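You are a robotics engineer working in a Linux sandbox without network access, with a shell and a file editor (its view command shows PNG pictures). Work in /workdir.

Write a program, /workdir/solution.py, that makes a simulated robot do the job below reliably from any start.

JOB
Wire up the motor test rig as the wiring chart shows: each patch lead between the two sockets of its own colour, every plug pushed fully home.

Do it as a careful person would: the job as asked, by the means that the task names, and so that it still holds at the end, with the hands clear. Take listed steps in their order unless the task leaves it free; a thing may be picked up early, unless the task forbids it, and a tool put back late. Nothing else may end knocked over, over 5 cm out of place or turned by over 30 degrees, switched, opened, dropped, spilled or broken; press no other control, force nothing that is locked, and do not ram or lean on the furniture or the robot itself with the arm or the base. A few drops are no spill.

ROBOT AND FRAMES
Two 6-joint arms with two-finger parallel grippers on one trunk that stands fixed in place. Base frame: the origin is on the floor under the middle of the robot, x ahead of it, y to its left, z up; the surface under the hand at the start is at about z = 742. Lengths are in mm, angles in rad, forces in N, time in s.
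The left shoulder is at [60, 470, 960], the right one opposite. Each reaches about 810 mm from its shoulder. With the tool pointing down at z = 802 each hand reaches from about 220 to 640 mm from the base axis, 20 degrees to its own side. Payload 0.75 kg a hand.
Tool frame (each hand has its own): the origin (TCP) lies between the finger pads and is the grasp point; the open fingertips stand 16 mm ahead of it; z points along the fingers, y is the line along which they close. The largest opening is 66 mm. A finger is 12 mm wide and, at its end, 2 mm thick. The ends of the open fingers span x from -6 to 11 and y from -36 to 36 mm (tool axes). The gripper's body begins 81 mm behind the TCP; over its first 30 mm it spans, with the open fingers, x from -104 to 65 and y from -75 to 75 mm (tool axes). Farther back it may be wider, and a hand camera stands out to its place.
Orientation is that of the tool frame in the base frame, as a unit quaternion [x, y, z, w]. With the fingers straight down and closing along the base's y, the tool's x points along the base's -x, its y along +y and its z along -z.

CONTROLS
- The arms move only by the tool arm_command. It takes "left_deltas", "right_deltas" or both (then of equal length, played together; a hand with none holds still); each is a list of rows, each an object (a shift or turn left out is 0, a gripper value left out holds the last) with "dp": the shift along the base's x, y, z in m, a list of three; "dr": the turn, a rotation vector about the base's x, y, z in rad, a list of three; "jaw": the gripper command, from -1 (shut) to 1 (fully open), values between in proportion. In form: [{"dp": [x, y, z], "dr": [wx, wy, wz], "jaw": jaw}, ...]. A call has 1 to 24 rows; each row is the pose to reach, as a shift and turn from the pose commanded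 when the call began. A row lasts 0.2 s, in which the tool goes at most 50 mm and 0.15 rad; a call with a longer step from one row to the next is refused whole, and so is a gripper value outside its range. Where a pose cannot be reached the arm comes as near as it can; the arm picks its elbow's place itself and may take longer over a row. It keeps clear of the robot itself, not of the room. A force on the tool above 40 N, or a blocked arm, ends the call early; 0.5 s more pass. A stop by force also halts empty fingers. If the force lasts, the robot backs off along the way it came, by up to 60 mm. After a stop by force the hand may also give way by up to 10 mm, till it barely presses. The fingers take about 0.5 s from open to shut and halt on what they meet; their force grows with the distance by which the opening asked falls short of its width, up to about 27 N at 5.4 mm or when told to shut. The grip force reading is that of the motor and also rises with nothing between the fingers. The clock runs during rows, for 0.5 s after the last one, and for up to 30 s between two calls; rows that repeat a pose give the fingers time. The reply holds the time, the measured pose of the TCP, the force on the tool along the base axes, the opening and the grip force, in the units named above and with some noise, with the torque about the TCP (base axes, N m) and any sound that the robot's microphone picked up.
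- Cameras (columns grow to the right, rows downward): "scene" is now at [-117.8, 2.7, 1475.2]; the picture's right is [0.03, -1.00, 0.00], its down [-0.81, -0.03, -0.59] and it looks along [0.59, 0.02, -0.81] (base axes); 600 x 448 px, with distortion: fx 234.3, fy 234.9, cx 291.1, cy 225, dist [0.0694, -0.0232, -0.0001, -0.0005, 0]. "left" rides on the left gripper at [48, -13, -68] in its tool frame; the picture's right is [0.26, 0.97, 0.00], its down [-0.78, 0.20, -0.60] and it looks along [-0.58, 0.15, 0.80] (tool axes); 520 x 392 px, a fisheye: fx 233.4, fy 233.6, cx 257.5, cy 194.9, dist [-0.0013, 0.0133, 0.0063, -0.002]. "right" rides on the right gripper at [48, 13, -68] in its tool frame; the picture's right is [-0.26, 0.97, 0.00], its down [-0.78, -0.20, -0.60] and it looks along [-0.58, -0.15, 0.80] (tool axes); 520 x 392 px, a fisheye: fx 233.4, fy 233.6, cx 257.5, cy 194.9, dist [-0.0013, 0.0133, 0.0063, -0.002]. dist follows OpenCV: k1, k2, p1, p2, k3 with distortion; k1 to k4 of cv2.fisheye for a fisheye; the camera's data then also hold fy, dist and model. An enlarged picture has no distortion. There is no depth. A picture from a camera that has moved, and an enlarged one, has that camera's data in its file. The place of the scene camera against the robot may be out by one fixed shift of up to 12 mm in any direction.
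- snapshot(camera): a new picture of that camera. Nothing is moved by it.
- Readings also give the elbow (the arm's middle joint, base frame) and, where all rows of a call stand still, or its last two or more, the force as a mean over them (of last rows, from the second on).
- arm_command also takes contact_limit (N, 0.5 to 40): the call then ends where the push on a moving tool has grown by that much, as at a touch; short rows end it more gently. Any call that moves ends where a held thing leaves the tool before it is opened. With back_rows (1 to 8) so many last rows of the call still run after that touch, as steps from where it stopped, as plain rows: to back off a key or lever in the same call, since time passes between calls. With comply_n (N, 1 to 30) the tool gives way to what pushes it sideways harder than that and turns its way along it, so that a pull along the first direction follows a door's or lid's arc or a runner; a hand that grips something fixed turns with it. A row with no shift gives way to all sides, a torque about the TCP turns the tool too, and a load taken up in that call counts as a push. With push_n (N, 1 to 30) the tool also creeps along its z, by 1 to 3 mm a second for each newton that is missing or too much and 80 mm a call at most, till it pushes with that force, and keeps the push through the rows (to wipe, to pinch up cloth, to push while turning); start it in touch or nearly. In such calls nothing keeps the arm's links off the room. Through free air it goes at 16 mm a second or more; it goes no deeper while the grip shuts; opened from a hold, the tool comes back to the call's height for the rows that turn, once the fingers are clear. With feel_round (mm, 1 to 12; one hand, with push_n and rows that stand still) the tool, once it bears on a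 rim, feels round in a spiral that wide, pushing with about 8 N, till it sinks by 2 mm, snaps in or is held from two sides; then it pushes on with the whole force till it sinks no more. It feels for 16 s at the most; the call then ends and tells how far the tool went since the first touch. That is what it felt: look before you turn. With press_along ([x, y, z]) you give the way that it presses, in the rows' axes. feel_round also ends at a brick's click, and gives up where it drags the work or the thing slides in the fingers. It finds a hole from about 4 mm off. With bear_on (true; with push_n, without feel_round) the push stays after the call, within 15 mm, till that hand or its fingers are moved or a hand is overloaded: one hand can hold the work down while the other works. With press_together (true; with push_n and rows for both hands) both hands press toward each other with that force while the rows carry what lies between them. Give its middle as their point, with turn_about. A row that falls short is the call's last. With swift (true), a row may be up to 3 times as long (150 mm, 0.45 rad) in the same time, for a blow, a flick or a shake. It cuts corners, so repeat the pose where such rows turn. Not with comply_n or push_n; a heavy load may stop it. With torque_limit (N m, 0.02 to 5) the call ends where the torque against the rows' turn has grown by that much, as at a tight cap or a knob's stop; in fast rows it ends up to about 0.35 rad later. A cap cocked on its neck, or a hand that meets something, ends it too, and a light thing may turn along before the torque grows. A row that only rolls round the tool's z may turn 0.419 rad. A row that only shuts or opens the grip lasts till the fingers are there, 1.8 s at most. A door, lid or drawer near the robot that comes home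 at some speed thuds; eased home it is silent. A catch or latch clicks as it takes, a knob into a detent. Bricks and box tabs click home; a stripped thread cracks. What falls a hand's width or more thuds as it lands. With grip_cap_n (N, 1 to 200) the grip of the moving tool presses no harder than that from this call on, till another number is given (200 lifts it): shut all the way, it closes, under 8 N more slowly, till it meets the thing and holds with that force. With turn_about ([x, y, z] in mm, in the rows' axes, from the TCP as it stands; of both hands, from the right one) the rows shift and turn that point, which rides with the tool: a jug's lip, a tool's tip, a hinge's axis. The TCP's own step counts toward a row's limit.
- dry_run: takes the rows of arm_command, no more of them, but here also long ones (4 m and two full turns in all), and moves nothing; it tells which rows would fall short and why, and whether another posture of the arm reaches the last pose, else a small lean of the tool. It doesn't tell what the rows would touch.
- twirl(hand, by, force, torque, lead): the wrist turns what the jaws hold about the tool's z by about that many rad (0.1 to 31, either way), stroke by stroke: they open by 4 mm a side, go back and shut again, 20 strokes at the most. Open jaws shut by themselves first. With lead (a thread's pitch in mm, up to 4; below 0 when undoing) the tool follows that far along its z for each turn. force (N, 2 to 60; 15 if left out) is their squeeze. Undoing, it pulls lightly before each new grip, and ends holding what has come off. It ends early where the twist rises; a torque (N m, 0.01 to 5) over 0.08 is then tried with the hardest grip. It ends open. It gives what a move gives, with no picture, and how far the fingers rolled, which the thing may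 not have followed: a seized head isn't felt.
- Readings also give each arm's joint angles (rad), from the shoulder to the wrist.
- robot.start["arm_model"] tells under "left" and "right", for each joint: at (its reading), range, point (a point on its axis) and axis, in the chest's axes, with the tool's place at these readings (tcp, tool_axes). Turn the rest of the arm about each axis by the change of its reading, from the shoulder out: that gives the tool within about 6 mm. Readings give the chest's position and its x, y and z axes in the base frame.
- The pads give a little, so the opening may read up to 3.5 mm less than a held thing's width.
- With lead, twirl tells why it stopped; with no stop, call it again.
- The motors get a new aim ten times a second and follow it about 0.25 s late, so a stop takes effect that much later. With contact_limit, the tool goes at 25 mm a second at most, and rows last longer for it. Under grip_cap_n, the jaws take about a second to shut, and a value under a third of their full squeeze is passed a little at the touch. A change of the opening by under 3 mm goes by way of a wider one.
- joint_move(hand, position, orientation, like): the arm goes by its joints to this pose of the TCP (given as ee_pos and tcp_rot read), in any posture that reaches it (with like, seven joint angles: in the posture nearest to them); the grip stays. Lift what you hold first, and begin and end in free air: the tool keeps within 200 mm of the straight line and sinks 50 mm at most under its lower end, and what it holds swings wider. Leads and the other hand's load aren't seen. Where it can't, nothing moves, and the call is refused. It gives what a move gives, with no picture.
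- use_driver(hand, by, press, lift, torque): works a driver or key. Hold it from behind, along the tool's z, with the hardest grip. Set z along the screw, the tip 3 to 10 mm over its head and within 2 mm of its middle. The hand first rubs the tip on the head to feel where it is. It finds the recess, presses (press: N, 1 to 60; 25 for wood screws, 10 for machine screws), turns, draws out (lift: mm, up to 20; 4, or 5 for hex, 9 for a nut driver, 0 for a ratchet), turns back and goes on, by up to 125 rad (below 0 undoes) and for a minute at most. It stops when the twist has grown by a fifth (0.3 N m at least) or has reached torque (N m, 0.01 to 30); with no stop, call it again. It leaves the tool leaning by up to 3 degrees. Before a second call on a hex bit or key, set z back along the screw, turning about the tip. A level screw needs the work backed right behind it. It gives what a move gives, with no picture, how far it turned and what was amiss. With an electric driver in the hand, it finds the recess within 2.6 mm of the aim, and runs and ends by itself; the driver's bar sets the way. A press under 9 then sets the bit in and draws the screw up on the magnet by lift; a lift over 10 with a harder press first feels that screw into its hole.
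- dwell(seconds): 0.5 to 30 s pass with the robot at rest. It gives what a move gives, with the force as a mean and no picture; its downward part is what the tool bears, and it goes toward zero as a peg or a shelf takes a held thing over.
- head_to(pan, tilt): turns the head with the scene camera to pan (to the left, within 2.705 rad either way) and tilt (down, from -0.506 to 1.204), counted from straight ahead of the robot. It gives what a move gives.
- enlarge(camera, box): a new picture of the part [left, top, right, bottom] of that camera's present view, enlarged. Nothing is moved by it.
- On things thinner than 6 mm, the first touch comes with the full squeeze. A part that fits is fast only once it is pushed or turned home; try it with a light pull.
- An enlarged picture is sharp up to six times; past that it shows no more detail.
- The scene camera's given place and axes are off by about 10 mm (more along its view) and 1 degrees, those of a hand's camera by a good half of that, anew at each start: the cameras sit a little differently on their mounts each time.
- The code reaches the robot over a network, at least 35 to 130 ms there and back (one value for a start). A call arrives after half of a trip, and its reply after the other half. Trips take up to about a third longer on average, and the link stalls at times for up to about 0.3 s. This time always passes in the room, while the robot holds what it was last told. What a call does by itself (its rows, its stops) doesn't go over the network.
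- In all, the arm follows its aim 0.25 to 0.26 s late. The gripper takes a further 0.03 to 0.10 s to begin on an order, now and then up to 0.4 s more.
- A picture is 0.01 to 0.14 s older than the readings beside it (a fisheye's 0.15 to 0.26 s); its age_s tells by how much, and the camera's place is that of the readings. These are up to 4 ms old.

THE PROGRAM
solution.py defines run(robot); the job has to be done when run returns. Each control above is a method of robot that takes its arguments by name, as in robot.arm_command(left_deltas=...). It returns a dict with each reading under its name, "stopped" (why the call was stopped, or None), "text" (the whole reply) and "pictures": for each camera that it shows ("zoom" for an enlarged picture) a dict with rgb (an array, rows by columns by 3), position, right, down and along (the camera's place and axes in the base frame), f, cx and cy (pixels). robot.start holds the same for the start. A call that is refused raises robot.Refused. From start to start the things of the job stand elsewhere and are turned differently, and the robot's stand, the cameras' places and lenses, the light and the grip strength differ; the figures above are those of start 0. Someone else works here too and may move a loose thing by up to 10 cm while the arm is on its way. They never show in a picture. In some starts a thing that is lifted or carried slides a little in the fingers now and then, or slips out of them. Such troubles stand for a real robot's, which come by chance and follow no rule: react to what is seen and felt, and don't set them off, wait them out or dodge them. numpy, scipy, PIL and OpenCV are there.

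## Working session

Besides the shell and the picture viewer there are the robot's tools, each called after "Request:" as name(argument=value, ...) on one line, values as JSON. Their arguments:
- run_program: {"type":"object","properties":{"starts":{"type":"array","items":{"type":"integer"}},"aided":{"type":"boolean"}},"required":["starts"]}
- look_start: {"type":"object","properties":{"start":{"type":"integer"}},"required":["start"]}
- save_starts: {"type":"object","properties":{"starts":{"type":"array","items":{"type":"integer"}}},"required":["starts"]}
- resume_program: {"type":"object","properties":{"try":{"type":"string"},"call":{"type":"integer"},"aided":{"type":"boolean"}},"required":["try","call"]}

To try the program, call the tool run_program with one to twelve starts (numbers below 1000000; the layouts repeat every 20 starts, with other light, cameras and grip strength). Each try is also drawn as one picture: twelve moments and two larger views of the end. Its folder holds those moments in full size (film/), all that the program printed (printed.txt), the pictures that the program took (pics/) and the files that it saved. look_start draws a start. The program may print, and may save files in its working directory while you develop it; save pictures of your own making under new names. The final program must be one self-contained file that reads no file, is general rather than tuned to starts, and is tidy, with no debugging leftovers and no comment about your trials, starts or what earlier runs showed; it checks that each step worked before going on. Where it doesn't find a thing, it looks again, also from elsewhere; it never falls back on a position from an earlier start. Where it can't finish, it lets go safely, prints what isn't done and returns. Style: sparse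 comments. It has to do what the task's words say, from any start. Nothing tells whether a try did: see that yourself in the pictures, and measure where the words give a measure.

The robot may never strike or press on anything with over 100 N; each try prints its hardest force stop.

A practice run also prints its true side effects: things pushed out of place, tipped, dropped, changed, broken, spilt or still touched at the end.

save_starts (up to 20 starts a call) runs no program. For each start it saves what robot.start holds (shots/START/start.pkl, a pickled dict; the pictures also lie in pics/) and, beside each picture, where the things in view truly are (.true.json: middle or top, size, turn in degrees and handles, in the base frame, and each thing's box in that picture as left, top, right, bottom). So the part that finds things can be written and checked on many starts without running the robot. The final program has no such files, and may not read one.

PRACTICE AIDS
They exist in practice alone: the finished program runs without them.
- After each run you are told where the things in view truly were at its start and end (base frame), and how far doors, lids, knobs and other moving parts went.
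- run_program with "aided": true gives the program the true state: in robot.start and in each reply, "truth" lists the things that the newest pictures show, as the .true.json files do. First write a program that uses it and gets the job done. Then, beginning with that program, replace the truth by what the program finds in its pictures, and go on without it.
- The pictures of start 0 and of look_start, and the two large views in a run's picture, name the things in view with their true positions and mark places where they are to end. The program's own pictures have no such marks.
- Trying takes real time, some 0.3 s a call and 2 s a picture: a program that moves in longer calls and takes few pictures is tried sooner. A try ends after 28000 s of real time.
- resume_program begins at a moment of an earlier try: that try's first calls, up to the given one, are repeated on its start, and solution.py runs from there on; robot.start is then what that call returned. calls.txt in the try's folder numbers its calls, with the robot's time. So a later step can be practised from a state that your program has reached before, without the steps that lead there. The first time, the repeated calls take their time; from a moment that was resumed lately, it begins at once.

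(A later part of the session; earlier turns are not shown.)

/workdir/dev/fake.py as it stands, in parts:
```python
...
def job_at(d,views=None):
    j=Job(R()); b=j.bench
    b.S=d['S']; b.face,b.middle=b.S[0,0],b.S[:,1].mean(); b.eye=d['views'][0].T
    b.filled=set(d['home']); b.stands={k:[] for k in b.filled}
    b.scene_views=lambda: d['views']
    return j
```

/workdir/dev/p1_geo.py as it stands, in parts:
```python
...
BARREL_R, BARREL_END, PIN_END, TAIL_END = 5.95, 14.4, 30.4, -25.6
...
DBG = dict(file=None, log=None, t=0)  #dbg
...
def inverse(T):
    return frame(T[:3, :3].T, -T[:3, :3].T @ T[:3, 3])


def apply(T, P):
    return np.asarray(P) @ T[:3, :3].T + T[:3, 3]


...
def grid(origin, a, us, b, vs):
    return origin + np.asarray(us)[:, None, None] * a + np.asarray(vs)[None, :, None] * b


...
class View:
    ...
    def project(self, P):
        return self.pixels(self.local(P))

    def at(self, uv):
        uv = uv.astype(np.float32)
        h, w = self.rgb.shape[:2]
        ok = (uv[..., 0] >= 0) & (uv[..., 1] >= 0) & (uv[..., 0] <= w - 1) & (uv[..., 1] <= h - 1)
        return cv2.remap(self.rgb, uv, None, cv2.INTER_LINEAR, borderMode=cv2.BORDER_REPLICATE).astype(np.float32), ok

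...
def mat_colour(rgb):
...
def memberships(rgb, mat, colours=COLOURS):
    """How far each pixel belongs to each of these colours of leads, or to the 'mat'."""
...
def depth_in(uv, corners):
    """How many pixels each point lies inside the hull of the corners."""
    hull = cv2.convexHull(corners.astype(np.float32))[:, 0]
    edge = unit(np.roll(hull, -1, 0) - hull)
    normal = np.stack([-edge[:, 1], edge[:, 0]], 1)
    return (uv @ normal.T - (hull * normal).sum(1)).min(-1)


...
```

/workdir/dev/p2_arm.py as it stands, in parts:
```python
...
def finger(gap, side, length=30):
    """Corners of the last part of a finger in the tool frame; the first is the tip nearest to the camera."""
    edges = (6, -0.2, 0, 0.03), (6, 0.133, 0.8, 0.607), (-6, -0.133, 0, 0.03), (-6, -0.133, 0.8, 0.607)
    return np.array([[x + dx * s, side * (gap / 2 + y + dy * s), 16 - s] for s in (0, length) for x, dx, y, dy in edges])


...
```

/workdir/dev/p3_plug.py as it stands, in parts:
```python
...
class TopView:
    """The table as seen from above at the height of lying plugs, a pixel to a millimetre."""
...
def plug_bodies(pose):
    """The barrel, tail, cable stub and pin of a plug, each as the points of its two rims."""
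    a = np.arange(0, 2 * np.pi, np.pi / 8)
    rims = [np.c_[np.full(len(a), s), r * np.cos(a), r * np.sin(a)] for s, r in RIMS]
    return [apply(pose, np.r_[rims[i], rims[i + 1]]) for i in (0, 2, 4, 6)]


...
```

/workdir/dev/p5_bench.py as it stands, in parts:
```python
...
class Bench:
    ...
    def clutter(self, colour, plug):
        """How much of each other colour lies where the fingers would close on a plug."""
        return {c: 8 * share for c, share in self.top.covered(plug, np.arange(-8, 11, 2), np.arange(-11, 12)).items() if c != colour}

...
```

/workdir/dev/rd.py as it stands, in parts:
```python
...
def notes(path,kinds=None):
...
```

```bash
cd /workdir && cat dev/ed.py dev/rd.py dev/fake.py dev/f2.py; echo ------; cat dev/h7.py; echo ------; cat dev/st3.py; echo -----; cat dev/st4.py; echo ----; cat dev/t7.py; ls runs | tail -30; cat build.py
```

```text
def sub(path,a,b,n=1):
    path='/workdir/dev/'+path
    s=open(path).read(); assert s.count(a)>=1,(path,a); assert n!=1 or s.count(a)==1,('many',a); open(path,'w').write(s.replace(a,b))
def cut(path,a,b,new=''):
    path='/workdir/dev/'+path
    s=open(path).read(); i=s.index(a); j=s.index(b,i) if b else len(s); open(path,'w').write(s[:i]+new+s[j:])
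import pickle,glob,sys
from p6_job import *
def V(d):
    v=View.__new__(View); v.__dict__.update(d); return v
def notes(path,kinds=None):
    f=open(path+'/notes.pkl','rb')
    while True:
        try: k,t,d=pickle.load(f)
        except Exception: return
        if kinds and k not in kinds: continue
        for a in d:
            if isinstance(d[a],dict) and d[a].get('isview'): d[a]=V(d[a])
            if a=='views': d[a]=[V(w) for w in d[a]]
        yield k,t,d
def draw(view,poses,size=330,text='',flip=True,extra=()):
    im=np.clip(255*(view.rgb/255.)**0.8,0,255).astype(np.uint8).copy()
    for pose,col in poses:
        if pose is None: continue
        P,n,_=outline(view,pose)
        for p in view.project(apply(pose,np.r_[P,[[PIN_END,0,0]]])): cv2.circle(im,tuple(map(int,np.round(p))),2,col,-1)
    for P in extra:
        if P is not None: cv2.drawMarker(im,tuple(map(int,np.round(view.project(P)))),(0,255,255),0,14,1)
    if flip: im=im[::-1,::-1]
    k=size/max(im.shape[:2]); im=cv2.resize(im,None,fx=k,fy=k,interpolation=cv2.INTER_AREA)
    out=np.zeros((size,size,3),np.uint8); out[:im.shape[0],:im.shape[1]]=im[:size,:size]
    cv2.putText(out,text,(3,size-6),0,0.45,(255,0,255),1,cv2.LINE_AA); return out
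def tile(ims,cols,name='view/b.png'):
    ims=ims+[np.zeros_like(ims[0])]*(-len(ims)%cols)
    cv2.imwrite(name,np.vstack([np.hstack(ims[i:i+cols]) for i in range(0,len(ims),cols)])[...,::-1])
import sys,time; sys.path.insert(0,'dev')
from rd import *
class R:
    start=pickle.load(open('shots/0/start.pkl','rb'))
def job_at(d,views=None):
    j=Job(R()); b=j.bench
    b.S=d['S']; b.face,b.middle=b.S[0,0],b.S[:,1].mean(); b.eye=d['views'][0].T
    b.filled=set(d['home']); b.stands={k:[] for k in b.filled}
    b.scene_views=lambda: d['views']
    return j
import sys,re
# compact step summary; f2.py [-a] runs... (only troubled steps unless -a)
def nums(s): return [float(x) for x in re.findall(r'-?\d+\.?\d*',s)]
ALL='-a' in sys.argv
for p in [a for a in sys.argv[1:] if a!='-a']:
    steps=[]; out=None
    for l in open(p+'/log.txt'):
        w=l.split()
        if '== way' in l:
            steps.append(w[0]+' '+w[3]+' '+('L' if 'left' in l else 'R')+re.search(r'to (\d+)',l).group(1)+' t'+w[-1]+' c'+w[5]+' (%.0f %.0f %.0f)'%tuple(nums(l.split('cost')[1])[1:4]))
        elif '== tug' in l or '== again' in l: steps.append(' '.join(w)[:90])
        elif not steps: continue
        elif ' hover ' in l: n=nums(l.split('share')[1]); steps[-1]+=' hv%.2f'%n[0]+(' h%.0f'%n[1] if n[1]>4.5 else '')
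        elif ' down miss' in l: steps[-1]+=' tz%.1f'%nums(l.split('tip z')[1])[0]
        elif ' shut ' in l: g=nums(l.split('shut')[1])[0]; steps[-1]+='' if 9.5<g<10.5 else ' GAP%.1f'%g
        elif ' held share' in l:
            n=nums(l.split('share')[1]); steps[-1]+=' |%.2f'%n[0]+(' x%+.0f z%+.0f p%+.0f'%(n[1],n[3],n[5]) if max(abs(n[1]),abs(n[3]),abs(n[5]))>3.5 else '')
        elif ' socket None' in l: steps[-1]+=' NOSOCK'
        elif ' press 0 ' in l:
            n=nums(l.split('press')[1]); steps[-1]+=(' OK%.0f'%n[2] if 'SNAP' in l else ' d%.0f(%.0f %.0f)'%tuple(n[2:5]))
        elif 'STOP' in l: steps[-1]+=' STOP:'+('slip' if 'left the tool' in l else 'force' if 'force' in l else 'blocked')
        elif w[1] in ('lost','no','put','tug','tugged','search','UNWIND','FOUND','CAME'): steps[-1]+=' ['+' '.join(w[1:])[:34]+']'
    clean=[s for s in steps if s.count('|')==1 and ' OK' in s and 'STOP' not in s and '[' not in s]
    print(p,len(steps),'steps,',len(clean),'clean')
    for s in steps:
        if ALL or s not in clean: print('  ',s[:330])
------
import sys; sys.path.insert(0,'dev')
from rd import *
rows=[]; ims=[]
for run in ('014_start20','014_start21','014_start23','014_start25','013_start0','013_start1','013_start3','013_start5'):
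    fresh=False
    for k,t,d in notes('runs/'+run,('held','hover')):
        if k=='hover': fresh=True; continue
        if not fresh: continue
        fresh=False
        v=d['view']; pose=d['seen']; c=d['colour']
        eye=apply(inverse(pose),v.T[:3,3]); a=np.arctan2(eye[2],eye[1])+np.linspace(-0.8,0.8,9)
        s=np.arange(-13,14,0.5)
        P=np.stack(np.broadcast_arrays(s[:,None],5.9*np.cos(a),5.9*np.sin(a)),-1)
        uv=v.project(apply(pose,P)); ok=np.ones(uv.shape[:2],bool)
        for sd in (1,-1): ok&=depth_in(uv,v.project(apply(v.tool,finger(d['gap'],sd))))<-4
        rgb=v.at(uv)[0]; m=memberships(rgb,d['mat']*0.6)
        sh={n:(x*ok).sum()/ok.sum() for n,x in m.items()}
        o=max((n for n in sh if n!=c),key=sh.get)
        rows.append((sh[o],run,t,c,o,sh[c],d))
rows.sort(key=lambda r:-r[0])
for r in rows[:20]: print('%.3f'%r[0],r[1],round(r[2]),r[3],r[4],'own %.2f'%r[5]); ims.append(draw(r[6]['view'],[],320,'%s %.0f %s %.2f'%(r[1][-7:],r[2],r[4],r[0])))
print(len(rows)); tile(ims,5)
------
import sys; sys.path.insert(0,'dev')
from rd import *
import collections
OUT=np.arange(-4,14,0.1)
def prof(view,socket):
    a=np.linspace(-0.7,0.7,9); ring=np.c_[0*a,np.sin(a),np.cos(a)]; S=[]
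    for (s,r),sign in zip((RIMS[0],RIMS[1],RIMS[3]),(1,-1,-1)):
        P=socket+(s-BARREL_END-OUT)[:,None,None]*X+r*ring
        f=lambda d: np.log(view.sample(P+d*X)[0].mean(-1)+15)
        S.append(sign*np.median(f(-0.8)-f(0.8),1))
    return np.array(S)
R={}
for run in sys.argv[1:]:
    for i,(k,t,d) in enumerate(notes('runs/'+run,('look',))):
        if '23' in run and 600<t<2400: continue
        views=d['views']
        for k in d['home']:
            socket=d['S'][k]; view=min(views,key=lambda v:np.abs(v.project(socket)/v.rgb.shape[1::-1]-0.5).max())
            R.setdefault((run,k),[]).append((i,prof(view,socket)))
pickle.dump(R,open('dev/st3.pkl','wb'))
-----
import sys; sys.path.insert(0,'dev')
from rd import *
OUT=np.arange(-4,14,0.1)
R=pickle.load(open('dev/st3.pkl','rb'))
for run in ('014_start20','014_start21','014_start23','014_start25'):
    print(run); meds=[]; low=[]
    for k in range(18):
        r=[]
        for i,P in R[run,k]:
            s=sum(np.roll(p,-n)*w for p,n,w in zip(P,(2,14,-4),(1,1,1))); s[OUT<-1.5]=0; s[OUT>12]=0
            r.append((i,OUT[s.argmax()],s.max()))
        r=np.array(r); m=np.median(r[:2,1]); meds.append(m); low.append(r[:,2].min())
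        odd=[x for x in r if abs(x[1]-m)>0.45]
        if odd: print('  ',k,SOCKETS[k][0][:3],'%.1f(%.2f)'%(m,np.median(r[:,2])),' '.join('%d:%.1f(%.0f)'%(x[0],x[1],100*x[2]) for x in odd))
    print('   first',np.array(meds).round(1),'weakest %.2f'%min(low))
----
import sys; sys.path.insert(0,'dev')
from fake import *
import p1_geo
ims=[]
for run in sys.argv[2:]:
    prev=None
    for i,(k,t,d) in enumerate(notes('runs/'+run,('look',))):
        if '23' in run and 600<t<1700: continue
        b=job_at(d).bench; DBG['log']=open('/dev/null','w')
        b.top=TopView(b.scene_views(),(200,b.middle-520),(640,b.middle+520))
        for c in COLOURS:
            n=len(b.empty(c))
            if not n: continue
            L=b.find_plugs(c,b.top)
            if len(L)<n:
                key=(c,n,[p[:2,3].round(-1).tolist() for p in L])
                print(run,i,round(t),c,n,len(L),flush=True)
006_start17
006_start18
006_start4
006_start5
006_start6
006_start7
006_start8
006_start9
007_start0
008_start0
009_start0
009_start1
009_start2
009_start3
010_start0
010_start3
011_start1
011_start2
012_start0
012_start1
012_start3
012_start4
013_start0
013_start1
013_start3
013_start5
014_start20
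014_start21
014_start23
014_start25
import sys,glob
final='final' in sys.argv
out=''
for f in sorted(glob.glob('/workdir/dev/p[0-9]_*.py')):
    s=open(f).read()
    if '#--\n' in s: s=s.split('#--\n',1)[1]
    out+=s
if final: out=''.join(l for l in out.splitlines(True) if not l.rstrip().endswith('#dbg'))
open('/workdir/solution.py','w').write(out)
compile(out,'solution.py','exec'); print(len(out.splitlines()),'lines')
```

```bash
cd /workdir; ls runs/*014* | head -40
```

```text
runs/014_start20:
calls.txt
film
film.png
log.txt
notes.pkl
pics
printed.txt
solution.py

runs/014_start21:
calls.txt
film
film.png
log.txt
notes.pkl
pics
printed.txt
solution.py

runs/014_start23:
calls.txt
film
film.png
log.txt
notes.pkl
pics
printed.txt
solution.py

runs/014_start25:
calls.txt
film
film.png
log.txt
notes.pkl
pics
printed.txt
solution.py
```

```bash
cd /workdir && python3 dev/f2.py runs/014_start20 runs/014_start21 runs/014_start25; python3 dev/f2.py runs/014_start23 | head -40; sed -n 1,60p runs/014_start20/log.txt
```

```text
runs/014_start20 32 steps, 15 clean
   88.8 green L8 t30 c2.1 (457 251 11) hv0.97 tz0.5 |0.98 d3(-1 -1) |0.93 STOP:blocked OK16 [search red 379.44465209255384 88.8]
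   142.9 == tug red [347.41 85.85 747.6 ] [-49.75 120.1 -0. ] left tz1.5 [tug grip 0.8 tip z 2.4] [search red 366.9487580717756 85.22]
   168.6 == tug red [360.12 84.51 747.6 ] [-91.92 91.92 -0. ] left tz0.2 [tug grip 1.8 tip z 0.5] [tugged 1.8 [-91.76 90.69 5.06] [ 1]
   448.0 orange R12 t22 c5.5 (454 -152 15) hv0.67 tz-0.5 [no seat] [put down (array([ 365. , -101.27])]
   539.3 white L4 t30 c3.6 (451 62 -1) hv0.72 h6 tz7.5 GAP1.3
   556.8 == tug red [347.44 123.18 747.6 ] [-49.75 120.1 -0. ] left tz-0.0 [tug grip 2.1 tip z 0.3] [tugged 1.9 [-49.07 119.06 5.9 ] [ ]
   609.9 red L5 t30 c3.2 (426 73 -15) hv0.59 h6 tz6.4 [no seat] [put down (array([365. , 178.73]), ] STOP:slip
   662.8 orange R12 t30 c3.4 (357 -83 19) hv0.97 tz-1.5 |1.00 OK15 [search orange 349.74043155343446 -]
   701.7 == tug orange [ 327.27 -196.6 747.6 ] [ 26.79 -64.67 -0. ] right tz-1.6 [tug grip 1.3 tip z -0.6] [tugged 1.3 [ 25.48 -64.06 3.79] [ ]
   723.2 orange R15 t15 c4.0 (397 -117 58) hv1.00 tz0.2 |0.80 x-1 z-0 p+5 [no seat] [put down (array([ 330. , -321.27])]
   750.1 == tug orange [ 292.47 -278.87 747.6 ] [ 0. 130. -0.] right tz-1.1 [tug grip 1.8 tip z -0.4] [tugged 1.6 [ 1.25 129.93 4.14] [-2]
   805.2 white L4 t30 c2.1 (447 35 -14) hv0.84 tz0.2 |0.83 OK16 [search white 387.6825980474153 48.]
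   847.1 == tug white [359.86 71.29 747.6 ] [-91.92 91.92 -0. ] left tz-1.2 [tug grip 2.1 tip z -1.2] STOP:force [tugged 1.9 [-26.55 56.77 46.74] [ ]
   901.1 == again 3 3.1949447237682875 0.0 left tz37.0 d16(-0 1)
   926.8 == again 1 0.26177244665711896 0.2050195783824557 left tz37.9 d19(-0 2)
   951.0 == again 7 2.0815206586082127 0.7265935340791354 left tz37.0 STOP:blocked STOP:blocked d16(-0 1)
   977.5 == again 8 2.9768516306397714 0.617391215632612 right tz37.2 GAP10.6 STOP:blocked STOP:blocked d16(-0 2)
runs/014_start21 29 steps, 13 clean
   58.3 white R9 t30 c0.5 (436 -82 3) hv0.88 tz0.4 |0.40 d-0(2 -0) |0.57 NOSOCK d-2(-2 0) |0.53 OK14
   187.5 black L6 t30 c3.2 (454 272 34) hv0.73 tz0.5 |0.86 STOP:blocked STOP:blocked d16(-1 2) STOP:force STOP:force STOP:force [lost 10.0] [put down (array([400. , -68.35]), ]
   272.1 blue R10 t38 c1.1 (420 -286 -2) hv0.95 tz1.0 |1.00 d-1(1 -2) |1.00 OK14
   351.8 purple R13 t38 c2.3 (402 -365 -9) hv0.89 tz0.6 |0.93 d-0(0 0) |0.93 OK16
   529.0 red L5 t30 c6.7 (449 0 -31) hv0.97 tz1.5 |0.74 x+3 z-1 p+4 NOSOCK d-2(1 -5) |0.76 d-4(-3 -3) |0.69 NOSOCK d-1(-1 -2) |0.85 x-2 z-1 p+6 NOSOCK [no seat] [put down (array([330. , -8.35]), n]
   636.4 orange R12 t22 c3.4 (418 -208 -3) hv0.97 tz-0.1 [no seat] [put down (array([ 400. , -288.35])]
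   691.3 orange R12 t15 c7.2 (408 -245 60) hv0.97 tz-1.0 |0.88 d1(0 -1) |0.92 OK16
   771.6 yellow L3 t38 c3.0 (462 -112 -30) hv0.86 tz4.7 |0.93 x-2 z-4 p+15 |0.88 NOSOCK d-3(1 -1) |0.79 x+0 z+1 p-4 NOSOCK d-2(-2 -1) |0.87 x-1 z-1 p+4 OK16 [search green 231.06061226486068 18]
   843.6 == tug green [231.06 183.08 747.6 ] [120.1 -49.75 -0. ] left tz-2.1 [tug grip 1.9 tip z -2.2] [tugged 1.9 [119.51 -47.09 1.82] [-]
   874.9 green L2 t45 c1.9 (491 104 3) hv0.96
   887.2 == tug green [433.64 77.29 747.6 ] [-91.92 91.92 -0. ] left tz-0.3 [tug grip 2.2 tip z -0.4] [tugged 1.9 [-90.06 87.61 7.43] [ 2] [CAME OUT 0 0] [CAME OUT 1 0]
   947.0 black L1 t30 c0.7 (322 194 68) hv0.70 tz-1.2 |0.59 x+7 z+1 p-1 d2(-0 -1) |0.77 x-1 z-1 p+4 OK17
   997.1 green L2 t30 c0.9 (382 153 9) hv0.95 tz-0.9 |0.93 NOSOCK d1(-3 0) |0.98 OK16
   1042.5 green L8 t30 c10.9 (393 186 60) hv0.97 tz-0.6 [no seat] [put down (array([330. , -8.35]), n]
   1104.2 == again 4 0.6583802992064989 0.44296877091233 left tz37.4 STOP:blocked d20(-1 4)
   1132.3 == again 6 0.8276017749784614 0.0 right tz37.7 STOP:blocked d19(1 3)
runs/014_start25 34 steps, 15 clean
   88.7 white L9 t22 c2.0 (391 124 -41) hv0.72 h6 tz4.1 [no seat] [put down (array([330. , 141.5]), n]
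   113.0 white L9 t15 c2.4 (332 135 -54) hv0.67 h7 tz3.8 GAP10.6 [no seat] [put down (array([365. , 141.5]), n]
   137.3 == tug white [326.9 174.92 747.6 ] [-64.67 26.79 -0. ] left tz-2.3 [tug grip 2.2 tip z -2.3] [tugged 2.2 [-64.52 25.46 3.94] [ 2]
   157.4 white L9 t15 c2.7 (305 138 -59) hv0.72 h7 tz3.9 [no seat] [put down (array([365. , 141.5]), n] STOP:slip
   176.6 green L2 t8 c2.3 (374 350 -8) hv0.97 h6 tz3.8 |0.90 x+3 z-2 p-8 d-1(1 -2) |0.84 OK17
   219.6 green L8 t38 c2.0 (398 285 4) hv0.84 tz9.7 GAP0.0 [search red 371.6614395235764 255.6]
   244.0 red L5 t22 c1.6 (435 222 -8) hv0.92 tz2.0 [no seat] [put down (array([365. , 161.5]), n]
   266.7 green L8 t22 c6.1 (431 251 -15) hv0.89 tz7.6 GAP0.0
   283.2 red L5 t30 c2.2 (362 159 -13) hv0.97 tz-1.3 |0.95 OK16 [search red 384.3462380994439 226.6]
   322.4 red L0 t15 c6.9 (452 233 2) hv0.60 h5 tz3.8 |0.73 x+5 z-2 p-5 d23(-1 3) |0.69 x-10 z-0 p+3 d18(0 2) |0.71 x-4 z-2 p+1 NOSOCK [no seat] [put down (array([400. , 381.5]), n]
   419.1 == tug green [389.65 261.71 747.6 ] [-120.1 -49.75 -0. ] left tz-0.6 [tug grip 2.4 tip z -0.6] STOP:blocked [tugged 2.4 [-53.62 -26.14 27.14] []
   438.2 green L8 t15 c4.2 (399 200 -35) hv0.65 tz-1.3 |0.78 NOSOCK STOP:blocked STOP:force STOP:force STOP:force STOP:force STOP:force STOP:force STOP:force d17(37 -13) |0.29 NOSOCK STOP:blocked STOP:force STOP:force STOP:force STOP:force STOP:force d18(34 -8) |0.35 NOSOCK STOP:force STOP:force STOP:force STOP:force STOP:force STO
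   635.4 red L0 t15 c4.7 (415 305 -7) hv0.87 tz-1.6 GAP10.6 [no seat] [put down (array([365. , 361.5]), n]
   656.8 red L0 t8 c3.0 (361 364 7) hv0.85 tz-1.1 GAP10.6 |0.80 STOP:force d15(-0 -0) STOP:slip [lost 0.0] [FOUND IN 0 0.9761904761904762]
   793.9 blue R10 t22 c2.3 (381 -55 52) hv1.00 tz1.1 |0.94 STOP:blocked OK15
   998.9 == tug orange [401.7 -57.42 747.6 ] [-92.39 -38.27 -0. ] right tz0.7 [tug grip 1.9 tip z 0.7] [tugged 1.9 [-71.84 -41.24 13.26] []
   1206.9 == again 0 3 0.6 left tz37.0 OK17
   1228.3 == again 5 1.6878781903891422 0.0 left tz36.0 GAP10.6 d18(-0 1)
   1256.7 == again 10 1.294506892942536 0.8331678568577103 right tz38.4 STOP:blocked STOP:blocked d23(-0 7)
runs/014_start23 56 steps, 9 clean
   59.6 white L4 t30 c0.5 (472 29 -26) hv0.91 tz1.2 |0.69 x-1 z+0 p-9 |0.62 OK16
   96.7 white L9 t30 c10.7 (460 -11 -46) hv0.72 h6 tz4.8 [no seat] [put down (array([365. , 1.54]), np]
   253.8 black L6 t30 c1.9 (438 296 31) hv0.85 tz0.4 |0.88 STOP:blocked STOP:blocked d17(-0 1) STOP:force STOP:force |0.89 x-0 z-1 p+13 NOSOCK |0.75 STOP:blocked OK20 [search red 227.6958878285232 70.58]
   315.7 == tug red [239.41 73.16 747.6 ] [120.1 49.75 -0. ] left tz0.8 [tug grip 1.8 tip z 0.8] [tugged 1.8 [116.44 51.23 0.92] [-6]
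   375.6 blue R14 t30 c1.1 (397 -263 -55) hv1.00 tz3.2 |0.93 d0(2 -2) |0.97 NOSOCK d-1(-0 -2) |1.00 NOSOCK d-1(0 -1) |1.00 NOSOCK d-2(-1 -1) |1.00 d-1(1 -2) |1.00 d-1(1 -0) |1.00 d-1(1 -1) |1.00 NOSOCK d-1(0 -2) |1.00 d-1(2 -2) [put down (array([ 330. , -278.46])] STOP:force
   506.4 blue R14 t30 c1.5 (327 -297 -59) hv0.97 h6 tz6.0 GAP10.8 |0.98 NOSOCK d-1(1 -0) |0.98 d0(-0 -2) |0.97 NOSOCK d0(0 -1) |0.97 d0(2 -2) |0.97 d0(1 -0) |0.97 d1(0 -2) |1.00 d0(1 -1) |1.00 d0(-0 -1) |1.00 NOSOCK d0(0 -1) [put down (array([ 400. , -278.46])] STOP:force
   636.3 == tug blue [ 350.09 -252.89 747.6 ] [-70.71 70.71 -0. ] right tz7.2 [tug grip 1.8 tip z 7.5] [tugged 1.8 [-48.98 43.57 8.15] [ 3]
   659.1 blue R14 t30 c1.3 (321 -254 -50) hv0.98 h6 tz7.5 GAP10.5 |0.95 d-0(-1 -1) |1.00 NOSOCK d0(2 -1) |1.00 d0(1 -2) |1.00 d0(1 -1) |1.00 d-0(-0 -2) |1.00 d0(-0 -1) |0.97 d1(1 -3) |0.97 d1(0 -2) |1.00 d1(1 -1) [put down (array([ 400. , -278.46])] STOP:force
   789.1 purple R13 t30 c2.8 (385 -312 2) hv0.98 h6 tz5.1 |0.92 x+7 z+1 p-4 NOSOCK d0(2 -1) |0.95 d0(0 -0) |1.00 NOSOCK d0(-0 -0) |1.00 NOSOCK d1(0 0) |1.00 NOSOCK d1(-1 -2) |1.00 NOSOCK OK17
   879.0 purple R17 t15 c2.1 (392 -360 -63) hv0.88 tz3.3 |0.91 d1(1 -1) |0.98 NOSOCK d1(1 -2) |0.94 NOSOCK d1(-0 -1) |0.92 NOSOCK d1(1 -2) |0.90 NOSOCK d1(1 -1) |0.92 NOSOCK d2(-0 -1) |0.90 NOSOCK d2(1 -2) |0.92 NOSOCK d2(0 -1) |0.88 NOSOCK d2(0 0) [put down (array([ 400. , -318.46])]
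   1009.5 purple R17 t15 c2.1 (407 -335 -52) hv0.82 tz3.5 |0.96 d1(1 -1) |0.98 d2(1 -2) |0.94 NOSOCK d2(1 -2) |0.91 NOSOCK d1(-0 -1) |0.91 NOSOCK d2(1 -1) |0.90 NOSOCK d1(1 -1) |0.91 NOSOCK d2(0 -2) |0.89 NOSOCK d2(-0 -1) |0.92 NOSOCK d2(1 -0) [put down (array([ 400. , -318.46])]
   1138.9 == tug purple [ 370.65 -288.47 747.6 ] [-91.92 91.92 -0. ] right tz5.3 [tug grip 0.0 tip z 6.8]
   1157.5 purple R17 t15 c2.1 (403 -338 -56) hv0.90 tz3.4 |0.96 NOSOCK d1(0 -1) |0.98 d1(1 -1) |0.94 d2(-0 -1) |0.92 d2(1 -2) |0.90 NOSOCK d2(1 -1) |0.92 NOSOCK d2(-1 -2) |0.92 NOSOCK d2(0 -2) |0.92 NOSOCK d2(0 -1) |0.92 NOSOCK d2(0 -1) [put down (array([ 400. , -318.46])]
   1287.7 brown R16 t8 c2.8 (445 -399 16) hv0.85 tz2.3 |0.90 x+5 z-1 p-0 NOSOCK d2(1 -0) |0.90 d2(1 -2) |0.88 NOSOCK d2(1 -2) |0.92 NOSOCK d2(0 -1) |0.88 d3(0 -1) |0.90 NOSOCK d2(0 -1) |0.90 NOSOCK d3(-0 -2) |0.90 NOSOCK d2(-0 -1) |0.90 NOSOCK d3(0 -2) [put down (array([ 330. , -338.46])]
   1414.2 brown R16 t8 c3.3 (436 -432 12) hv0.85 tz2.0 |0.94 x+5 z-1 p+2 d2(-0 -3) |0.88 d2(-0 -2) |0.92 d2(-0 -1) |0.88 NOSOCK d2(-0 -2) |0.88 NOSOCK d3(1 -1) |0.90 NOSOCK d2(0 -1) |0.92 d2(0 -2) |0.90 NOSOCK d2(0 -1) |0.92 NOSOCK d2(-0 -0) [put down (array([ 365. , -358.46])] [no tug brown]
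   1573.5 brown R16 t15 c1.8 (384 -361 -73) hv0.82 tz2.6 |0.85 NOSOCK d0(0 -2) |0.89 NOSOCK d1(-1 0) |0.94 NOSOCK d1(0 -1) |0.92 d1(1 -1) |0.92 d1(1 -0) |0.90 d1(0 -1) |0.90 d1(0 -2) |0.88 d1(0 -1) |0.88 NOSOCK d1(-2 -1) [put down (array([ 400. , -238.46])]
   1704.7 brown R16 t15 c2.0 (402 -257 -29) hv0.80 tz3.5 GAP10.5 |0.87 x+1 z-0 p+5 NOSOCK d0(-0 -0) |0.96 NOSOCK d1(-0 -1) |1.00 NOSOCK d1(-0 -0) |0.96 NOSOCK OK17
   1772.9 red L0 t30 c2.0 (472 51 -23) hv0.66 tz8.6 GAP2.7 [search red 401.2409472032027 52.56]
   1798.9 == tug red [364.07 61.05 747.6 ] [-91.92 91.92 -0. ] left tz-0.1 [tug grip 2.1 tip z -0.2] [tugged 2.1 [-86.93 91.8 6.39] [ 5.]
   1818.2 red L0 t22 c2.1 (407 83 -36) hv0.67 h6 tz4.1 [no seat] [put down (array([330. , 221.54]), ] STOP:force
   1841.7 orange R12 t30 c4.5 (412 -184 -5) hv0.72 h6 tz5.5 GAP11.4 |0.60 x+6 z+1 p-5 NOSOCK d1(2 -2) |0.80 x+1 z+1 p-8 d0(2 -1) |0.83 NOSOCK d2(2 -1) |0.90 NOSOCK d1(1 -0) |0.93 NOSOCK d2(1 -1) |0.93 NOSOCK d2(1 -1) |0.93 NOSOCK d2(1 -0) |0.93 NOSOCK d2(2 0) |0.93 NOSOCK d2(2 -1) [put down (array([ 330. , -298.46])] STOP:force
   2009.2 orange R15 t15 c3.2 (349 -314 -44) hv0.98 tz2.1 |0.93 x+1 z-1 p+5 NOSOCK d0(1 -0) |1.00 NOSOCK d1(1 -1) |0.98 NOSOCK d1(2 -2) |0.98 d1(1 -1) |1.00 NOSOCK d1(1 -1) |0.94 NOSOCK d1(0 -1) |0.94 NOSOCK d1(-0 -1) |0.91 NOSOCK d0(-0 -2) |0.94 d1(0 -2) [put down (array([ 330. , -278.46])]
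   2138.1 orange R15 t15 c3.1 (333 -299 -35) hv0.98 tz2.1 GAP10.5 |0.98 x+2 z-1 p+4 d-0(2 0) |1.00 NOSOCK d1(0 -1) |0.96 NOSOCK d1(-1 -1) |0.92 NOSOCK d1(1 -1) |0.92 NOSOCK d2(-1 -1) |0.92 d1(0 -1) |0.94 NOSOCK d1(-1 -1) |0.94 d2(0 -1) |0.92 NOSOCK d1(1 -1) [put down (array([ 330. , -258.46])]
   2266.7 == tug orange [ 302.7 -246.04 747.6 ] [ 0. 130. -0.] right tz1.0 [tug grip 2.1 tip z 1.1] STOP:force [tugged 1.8 [-1.95 38.02 1.43] [-0.]
   2286.9 orange R15 t15 c3.3 (316 -264 -59) hv0.94 tz2.4 GAP10.5 |0.93 x-0 z-1 p+4 NOSOCK d0(0 -2) |0.96 NOSOCK d1(-0 -2) |0.96 d1(0 -1) |0.89 NOSOCK d2(1 -1) |0.98 NOSOCK d2(-0 -1) |0.98 NOSOCK d1(0 -0) |0.96 NOSOCK d1(0 -0) |0.98 NOSOCK d2(2 -1) |0.98 NOSOCK d2(1 -1) [put down (array([ 365. , -298.46])]
   2416.4 yellow R7 t30 c1.5 (431 -97 -13) hv1.00 tz5.1 |0.95 NOSOCK d-0(2 -0) |0.95 NOSOCK d0(1 -0) |0.95 NOSOCK d0(1 -0) |0.93 NOSOCK OK16
   2484.2 == tug yellow [434.93 -17.22 747.6 ] [-120.1 49.75 -0. ] left tz0.2 [tug grip 2.1 tip z 0.2] [tugged 2.1 [-83.24 49.64 24.99] [ ] STOP:force [CAME OUT 9 0] [search white 463.0866248364536 -56]
   2520.1 == tug white [420.02 -35.39 747.6 ] [-92.39 38.27 -0. ] left tz0.1 [tug grip 1.5 tip z 0.7] STOP:force [tugged 1.5 [ 0.88 21.77 45.25] [ 7] [FOUND IN 9 1.0]
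   2539.2 yellow L3 t30 c6.2 (436 61 27) hv0.48
   2549.8 == tug yellow [341.2 -15.81 747.6 ] [ -0. -70. -0.] left tz3.3 [tug grip 0.0 tip z 4.0] [search yellow 344.62210073684275 5]
   2582.1 yellow L3 t15 c4.4 (425 60 27) hv0.65 tz2.2 GAP10.8 |0.00 d-8(-1 -1) |0.08 x-7 z+4 p-6 d-8(-2 -2) |0.28 x+10 z+3 p-13 NOSOCK d-8(-2 -1) |0.37 x+7 z-1 p+15 NOSOCK d-8(-0 -0) |0.77 x+8 z+6 p-3 d0(-2 -0) |0.56 OK18
   2672.0 blue R14 t15 c1.4 (437 -275 -5) hv0.90 tz2.6 STOP:slip [lost 0.0]
   2690.2 orange R15 t15 c3.2 (370 -306 -35) hv0.97 tz1.7 |1.00 NOSOCK d-0(1 -1) |0.96 NOSOCK d1(-1 -2) |0.96 NOSOCK d1(-0 -1) |0.98 NOSOCK d1(0 -1) |0.98 NOSOCK d1(1 -2) |1.00 NOSOCK d1(0 0) |1.00 d1(-0 -1) |0.96 NOSOCK d1(0 -1) |0.94 NOSOCK d1(1 0) [put down (array([ 330. , -318.46])]
   2820.7 == tug orange [ 313.46 -268.05 747.6 ] [-49.75 120.1 -0. ] right tz0.4 [tug grip 1.8 tip z 1.0] [tugged 1.8 [-50.58 118. 4.68] [-1.]
   2841.6 purple R17 t15 c2.2 (411 -368 -81) hv0.98 tz1.9 |0.89 NOSOCK d0(1 -0) |0.98 NOSOCK d1(-2 -2) |0.96 NOSOCK d1(1 -1) |0.91 NOSOCK d1(1 -1) |0.89 NOSOCK d1(1 -0) |0.94 NOSOCK d1(-0 -0) |0.92 NOSOCK d1(0 -1) |0.91 NOSOCK OK17
   2958.5 == tug blue [ 375.17 -226.92 747.6 ] [-91.92 91.92 -0. ] right tz5.8 [tug grip 0.0 tip z 6.6]
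   2977.8 blue R14 t30 c1.1 (428 -265 -18) hv0.96 tz3.9 |0.93 d1(-1 -2) |0.98 d2(-0 -1) |0.98 NOSOCK d1(-1 -1) |1.00 NOSOCK d2(0 -1) |0.98 NOSOCK d2(0 -1) |1.00 d2(2 -2) |1.00 d2(1 -1) |1.00 d3(-0 -1) |1.00 NOSOCK d2(0 -0) [put down (array([ 330. , -278.46])]
   3107.8 blue R14 t30 c2.0 (347 -316 -27) hv0.00
   3116.7 == tug blue [ 327.21 -284.43 747.6 ] [26.79 64.67 -0. ] right tz4.3 [tug grip 3.6 tip z 5.1] [tugged 3.6 [28.17 55.95 5.8 ] [ -8]
   6.4 rig [514.93 266.23 784.  ]
  10.9 left mount [-1.52  2.77 -6.21] 260
  14.8 left station 9 [ 0.   22.42 12.67] [ 0.81  0.2   2.24 -1.55  0.42  2.  ]
  18.2 left station 11 [0.   1.75 3.43] [ 1.16  0.71  1.37 -0.87  1.16  1.92]
  21.5 left station 12 [ 0.   -1.09 -0.04] [ 0.98  0.7   1.41 -0.73  0.65  1.25]
  24.6 left station 7 [0.   0.25 0.1 ] [ 0.78  0.47  1.8  -0.68  0.4   1.06]
  28.1 left station 5 [0.   0.29 0.37] [ 0.7   0.42  1.87 -0.72  0.7   1.57]
  28.1 left 46 res 0.3 1.7 b [-7.69 -3.63 -1.15] dq [ 0.08 -0.09 -0.2  -0.14 -0.56 -2.7 ] fl [-0.06 -0.14 -0.25 -0.31] m [-1.34  4.17 -6.72] [ 0.91 -0.05 -0.19]
  35.1 right mount [2.39 3.14 3.62] 260
  39.1 right station 10 [ 0.   15.5  12.88] [ 0.72  0.15  2.33 -1.71  0.37  2.11]
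  42.4 right station 12 [ 0.   -6.02 10.81] [ 1.19  0.74  1.3  -0.9   1.19  1.84]
  45.5 right station 12 [ 0.    2.05 -0.88] [ 1.01  0.73  1.35 -0.78  0.68  1.2 ]
  48.9 right station 11 [ 0.   -0.43  0.55] [ 0.76  0.45  1.82 -0.6   0.42  0.85]
  52.5 right station 6 [ 0.   -1.78  0.3 ] [ 0.6   0.34  2.   -0.84  0.61  1.5 ]
  52.5 right 55 res 0.4 3.1 b [-5.22 -5.98 -4.07] dq [-1.22 -1.26  0.9   4.49 -1.63 -1.8 ] fl [-0.05 -0.44 -0.46 -0.48] m [4.34 3.09 1.78] [-0.14 -0.4  -0.31]
  57.0 stands  proud []
  57.0 order ['green', 'black', 'blue', 'purple', 'brown', 'red', 'orange', 'yellow', 'white']
  57.0 == way green cost 0.7 [433.47 207.59] 15 to 2 181.0 left 30
  62.8 hover green share 0.97 h 2.9 shift [-1.84 -0.05  2.88] [-0.82  3.04  0.07] q [ 0.86  0.47  1.95 -0.83  0.66  1.82]
  62.8   room [3.08 0.   5.   5.  ]
  64.5   settle [-1.06  1.07  0.62]
  66.5 down miss [0.36 0.32 0.68] tip z 0.7 [-9.1  3.7  8.4]
  68.4 shut 9.9 [1.74 0.2  1.27] [-2.57  2.45  2.11]
  72.0 held share 1.00 [-0.82 -0.09  0.57] [ 0.    1.76 -0.01] q [ 0.78  0.55  1.82 -0.78  0.53  1.48]
  72.0 socket [0.   0.33 0.24] [0.81 0.36]
  77.6 entry [-12.14  -0.15   0.11] [-4.2  -0.16  0.96] [3.66 0.08 0.41] [-7.   4.2  2.4]
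  79.5   press 11 5.7 [ 9.7  -0.32  0.3 ] [ 0.11 -0.54 -0.92] [-10.98   1.21  -0.84] 
  81.1   press 16 11.7 [15.44 -0.55  0.3 ] [ 0.11 -0.68 -0.92] [-16.25   1.57  -2.18] SNAP
  82.9   press 0 15.4 [15.51 -0.5   0.26] [ 0.22 -0.07 -0.06] [-7.4  3.8  2.7] SNAP
  88.8 stands 2:0.7 proud []
  88.8 order ['green', 'black', 'blue', 'purple', 'brown', 'red', 'orange', 'yellow', 'white']
  88.8 == way green cost 2.1 [456.52 250.72] 11 to 8 -24.0 left 30
  94.2 hover green share 0.97 h 2.2 shift [-1.53 -0.13  2.22] [-0.56  2.86  0.01] q [ 0.72  0.42  2.04 -0.9   0.53  1.73]
  94.2   room [3.23 0.   5.   5.  ]
  95.8   settle [0.03 0.95 0.22]
  97.8 down miss [-0.1   0.37  0.46] tip z 0.5 [-7.1  2.9  7.7]
 100.0 shut 9.9 [0.58 0.05 0.46] [-2.96  1.19  2.91]
 104.7 held share 0.98 [0.68 0.09 0.26] [ 0.   -0.24  0.26] q [ 0.97  0.84  1.28 -0.52  0.47  1.52]
 104.7 socket [0.   1.36 0.01] [0.78 0.71]
 110.3 entry [-11.36   0.86  -1.48] [-4.13  0.18 -1.42] [ 1.21 -2.86 -1.15] [-7.2  7.8  2.5]
 112.3   press 11 3.2 [ 1.68 -2.99 -0.64] [ 0.01  0.08 -0.29] [-8.55 -5.67 -3.18] 
 113.9   press 0 1.7 [ 2.73 -0.54 -0.81] [-0.17  0.32  0.33] [ 2.7 -4.4 -3.2] 
 116.2 held share 0.93 [-0.14  0.05  0.05] [-0.    0.26  0.3 ] q [ 0.97  0.85  1.26 -0.48  0.49  1.49]
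 116.2 socket [ 0.    1.39 -0.08] [0.77 0.69]
 121.8 entry [-11.3    2.09  -0.5 ] [-4.04  0.89  0.21] [2.96 0.41 0.07] [-5.4  6.9  1.4]
 123.7   press 11 5.0 [8.27 0.45 0.41] [-0.03 -0.42 -0.68] [-10.42   0.55  -2.89] 
 125.3   press 16 10.3 [13.73  0.06  0.88] [ 0.05 -0.8  -0.83] [-19.     3.9   -0.98] 
 125.3 STOP stopped in row 4 (left hand): the arm was blocked; the commanded pose is now the measured one
 126.6   press 21 15.7 [16.73  0.04  0.4 ] [ 0.42 -0.56 -0.89] [-28.     6.12   1.5 ] SNAP
 127.8   press 0 16.0 [16.44  0.16  0.67] [-0.05 -0.14  0.23] [-6.4 11.1 -3.9] SNAP
 134.3 look red 2 []
 134.3 stands 2:0.9 8:2.2 proud [8]
 134.3 order ['red', 'white', 'black', 'blue', 'purple', 'brown', 'orange', 'yellow']
 139.4 look red 2 []
 139.4 search red 379.44465209255384 88.82321753000454 []
 142.9 == tug red [347.41  85.85 747.6 ] [-49.75 120.1   -0.  ] left
 149.4   settle [-0.51  0.88 -0.22]
 151.4 down miss [-0.04 -1.6   1.45] tip z 1.5 [-3.7  5.   6.4]
 153.3 tug grip 0.8 tip z 2.4
 160.0 look red 2 []
```

```bash
cd /workdir && time python3 dev/t7.py x runs/014_start20 runs/014_start21 runs/014_start25 2>&1 | tail -40
```

```text
Traceback (most recent call last):
  File "/workdir/dev/t7.py", line 7, in <module>
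    for i,(k,t,d) in enumerate(notes('runs/'+run,('look',))):
                     ~~~~~~~~~^^^^^^^^^^^^^^^^^^^^^^^^^^^^^^
  File "/workdir/dev/rd.py", line 6, in notes
    f=open(path+'/notes.pkl','rb')
FileNotFoundError: [Errno 2] No such file or directory: 'runs/runs/014_start20/notes.pkl'
real	0m0.499s
user	0m0.524s
sys	0m0.071s
```

```bash
cd /workdir && time python3 dev/t7.py x 014_start20 014_start21 014_start25 2>&1 | tail -40; cat dev/v5.py; cat dev/s4.py
```

```text
014_start20 8 316 orange 2 1
014_start20 9 349 orange 2 1
014_start20 10 382 orange 2 1
014_start20 11 414 orange 2 1
014_start20 12 448 orange 2 1
014_start20 15 539 white 2 1
014_start20 16 557 white 2 1
014_start20 17 577 white 2 1
014_start20 18 610 white 2 1
014_start20 19 631 white 2 1
014_start20 20 663 white 2 1
014_start20 21 694 orange 1 0
014_start20 21 694 white 2 1
014_start20 22 723 white 2 1
014_start20 23 750 white 2 1
014_start20 24 770 white 2 1
014_start20 25 805 white 2 1
014_start20 26 839 white 1 0
014_start21 3 188 red 2 1
014_start21 5 272 red 2 1
014_start21 6 319 red 2 1
014_start21 7 352 red 2 1
014_start21 8 396 red 2 1
014_start21 9 428 red 2 1
014_start21 10 460 red 2 1
014_start21 11 494 red 2 1
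014_start21 12 529 green 2 1
014_start21 13 600 green 2 1
014_start21 13 600 yellow 2 1
014_start25 7 237 green 1 0
014_start25 9 283 red 2 1
014_start25 10 315 red 1 0
import sys; sys.path.insert(0,'dev')
from rd import *
ims=[]
for a in sys.argv[1:]:
    run,t0,t1=a.split(':')
    N=list(notes('runs/'+run,('held','socket')))
    for i,(k,t,d) in enumerate(N):
        if k!='held' or not float(t0)<=t<=float(t1): continue
        v=d['view']; s=N[i+1][2]
        im=np.clip(255*(v.rgb/255.)**0.5,0,255).astype(np.uint8).copy()
        for side in (1,-1):
            c=apply(v.tool,finger(d['gap'],side,48))
            print(t,side,v.local(c).round(1)[:,2])
            h=cv2.convexHull(v.project(c).astype(np.float32)).astype(np.int32)
            cv2.polylines(im,[h],True,(255,0,0) if side>0 else (0,255,0),1)
        cv2.drawMarker(im,tuple(map(int,v.project(s['socket']))),(0,255,255),0,14,1)
        ims.append(cv2.resize(im[::-1,::-1],(530,530)))
tile(ims,3)
import sys; sys.path.insert(0,'dev')
from rd import *
for run in sys.argv[1:]:
    N=list(notes('runs/'+run,('held','socket','tips')))
    out=[]; 
    for i,(k,t,d) in enumerate(N):
        if k=='tips':
            pass
        if k!='held': continue
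        if 1000<t<3300 and '23' in run: continue
        v=d['view']; s=N[i+1][2]
        f=find_socket(v,s['socket'],6,[apply(v.tool,finger(d['gap'],side,48)) for side in (1,-1)]+plug_bodies(d['seen']))
        o=s['found']
        ch=(f is None)!=(o is None) or (f is not None and np.linalg.norm(f-o)>0.4)
        if ch or f is None: out.append('%.0f%s:%s(%.2f %.2f)'%(t,d['hand'][0],'None' if f is None else (f-s['socket'])[1:].round(1),*DBG['sock']))
    print(run,sum(k=='held' for k,t,d in N),' '.join(out))
real	0m52.694s
user	0m51.839s
sys	0m1.980s
```

```bash
cd /workdir && cat > dev/h8.py <<'E'
import sys; sys.path.insert(0,'dev')
from fake import *
import re
DBG['log']=open('/dev/null','w')
rows=[]
for run in ('014_start20','014_start21','014_start23','014_start25','013_start0','013_start1','013_start3','013_start5'):
    look=None; cur=None
    for k,t,d in notes('runs/'+run,('held','hover','look','entry')):
        if k=='look': look=d; cur=None
        elif k=='hover':
            if '23' in run and 370<t<3300: continue
            j=job_at(look); b=j.bench; c=d['colour']; p=d['plug']
            b.top=TopView(look['views'],p[:2,3]-70,p[:2,3]+70)
            b.top.mat=mat_colour(look['views'][1].rgb)
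            cl=sum(b.clutter(c,p).values())
            v=d['view']; plug=d['seen']; mat=mat_colour(v.rgb)
            along, across = np.arange(-17, 14), np.arange(-15, 15.1, 0.5)
            uv = v.project(apply(plug, grid(-3 * Z, X, along, Y, across)))
            own = depth_in(uv, v.project(np.concatenate(plug_bodies(plug)))) > -0.008 * v.f[0]
            M=memberships(v.at(uv)[0], mat)
            things = sum(m * ~own if cc == c else m for cc, m in M.items())
            o=min((things[np.abs(along - s + 1) < 9][:, (across < BARREL_R + l + 2) & (across > -BARREL_R - r - 2)].sum()/2+abs(s)+6/l+6/r,s) for s,l,r in product((0,-3,-5),(5,3,1.5),(5,3,1.5)))
            on=(things*own)[np.abs(along-o[1]+1)<9].sum()/2
            cur=dict(run=run,t=t,c=c,cl=cl,room=o[0],on=on,trap=None,snap=[]); rows.append(cur)
        elif k=='held' and cur and cur['trap'] is None:
            v=d['view']; pose=d['seen']; c=d['colour']
            eye=apply(inverse(pose),v.T[:3,3]); a=np.arctan2(eye[2],eye[1])+np.linspace(-0.8,0.8,9)
            s=np.arange(-13,14,0.5)
            P=np.stack(np.broadcast_arrays(s[:,None],5.9*np.cos(a),5.9*np.sin(a)),-1)
            uv=v.project(apply(pose,P)); ok=np.ones(uv.shape[:2],bool)
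            for sd in (1,-1): ok&=depth_in(uv,v.project(apply(v.tool,finger(d['gap'],sd))))<-4
            m=memberships(v.at(uv)[0],d['mat']*0.6)
            sh={n:(x*ok).sum()/max(ok.sum(),1) for n,x in m.items()}
            o=max((n for n in sh if n!=c),key=sh.get); cur['trap']='%s %.2f'%(o,sh[o])
        elif k=='entry' and cur: cur['snap'].append(int(d['snapped']))
rows.sort(key=lambda r:-r['room'])
for r in rows[:60]: print(r['run'],'%5.0f'%r['t'],'%-7s'%r['c'],'clut %.2f room %5.1f on %5.1f'%(r['cl'],r['room'],r['on']),r['trap'],r['snap'])
print(len(rows))
E
time python3 dev/h8.py
```

```text
Traceback (most recent call last):
  File "/workdir/dev/h8.py", line 35, in <module>
    elif k=='entry' and cur: cur['snap'].append(int(d['snapped']))
                                                    ~^^^^^^^^^^^
KeyError: 'snapped'

real	0m2.493s
user	0m2.207s
sys	0m0.322s
```

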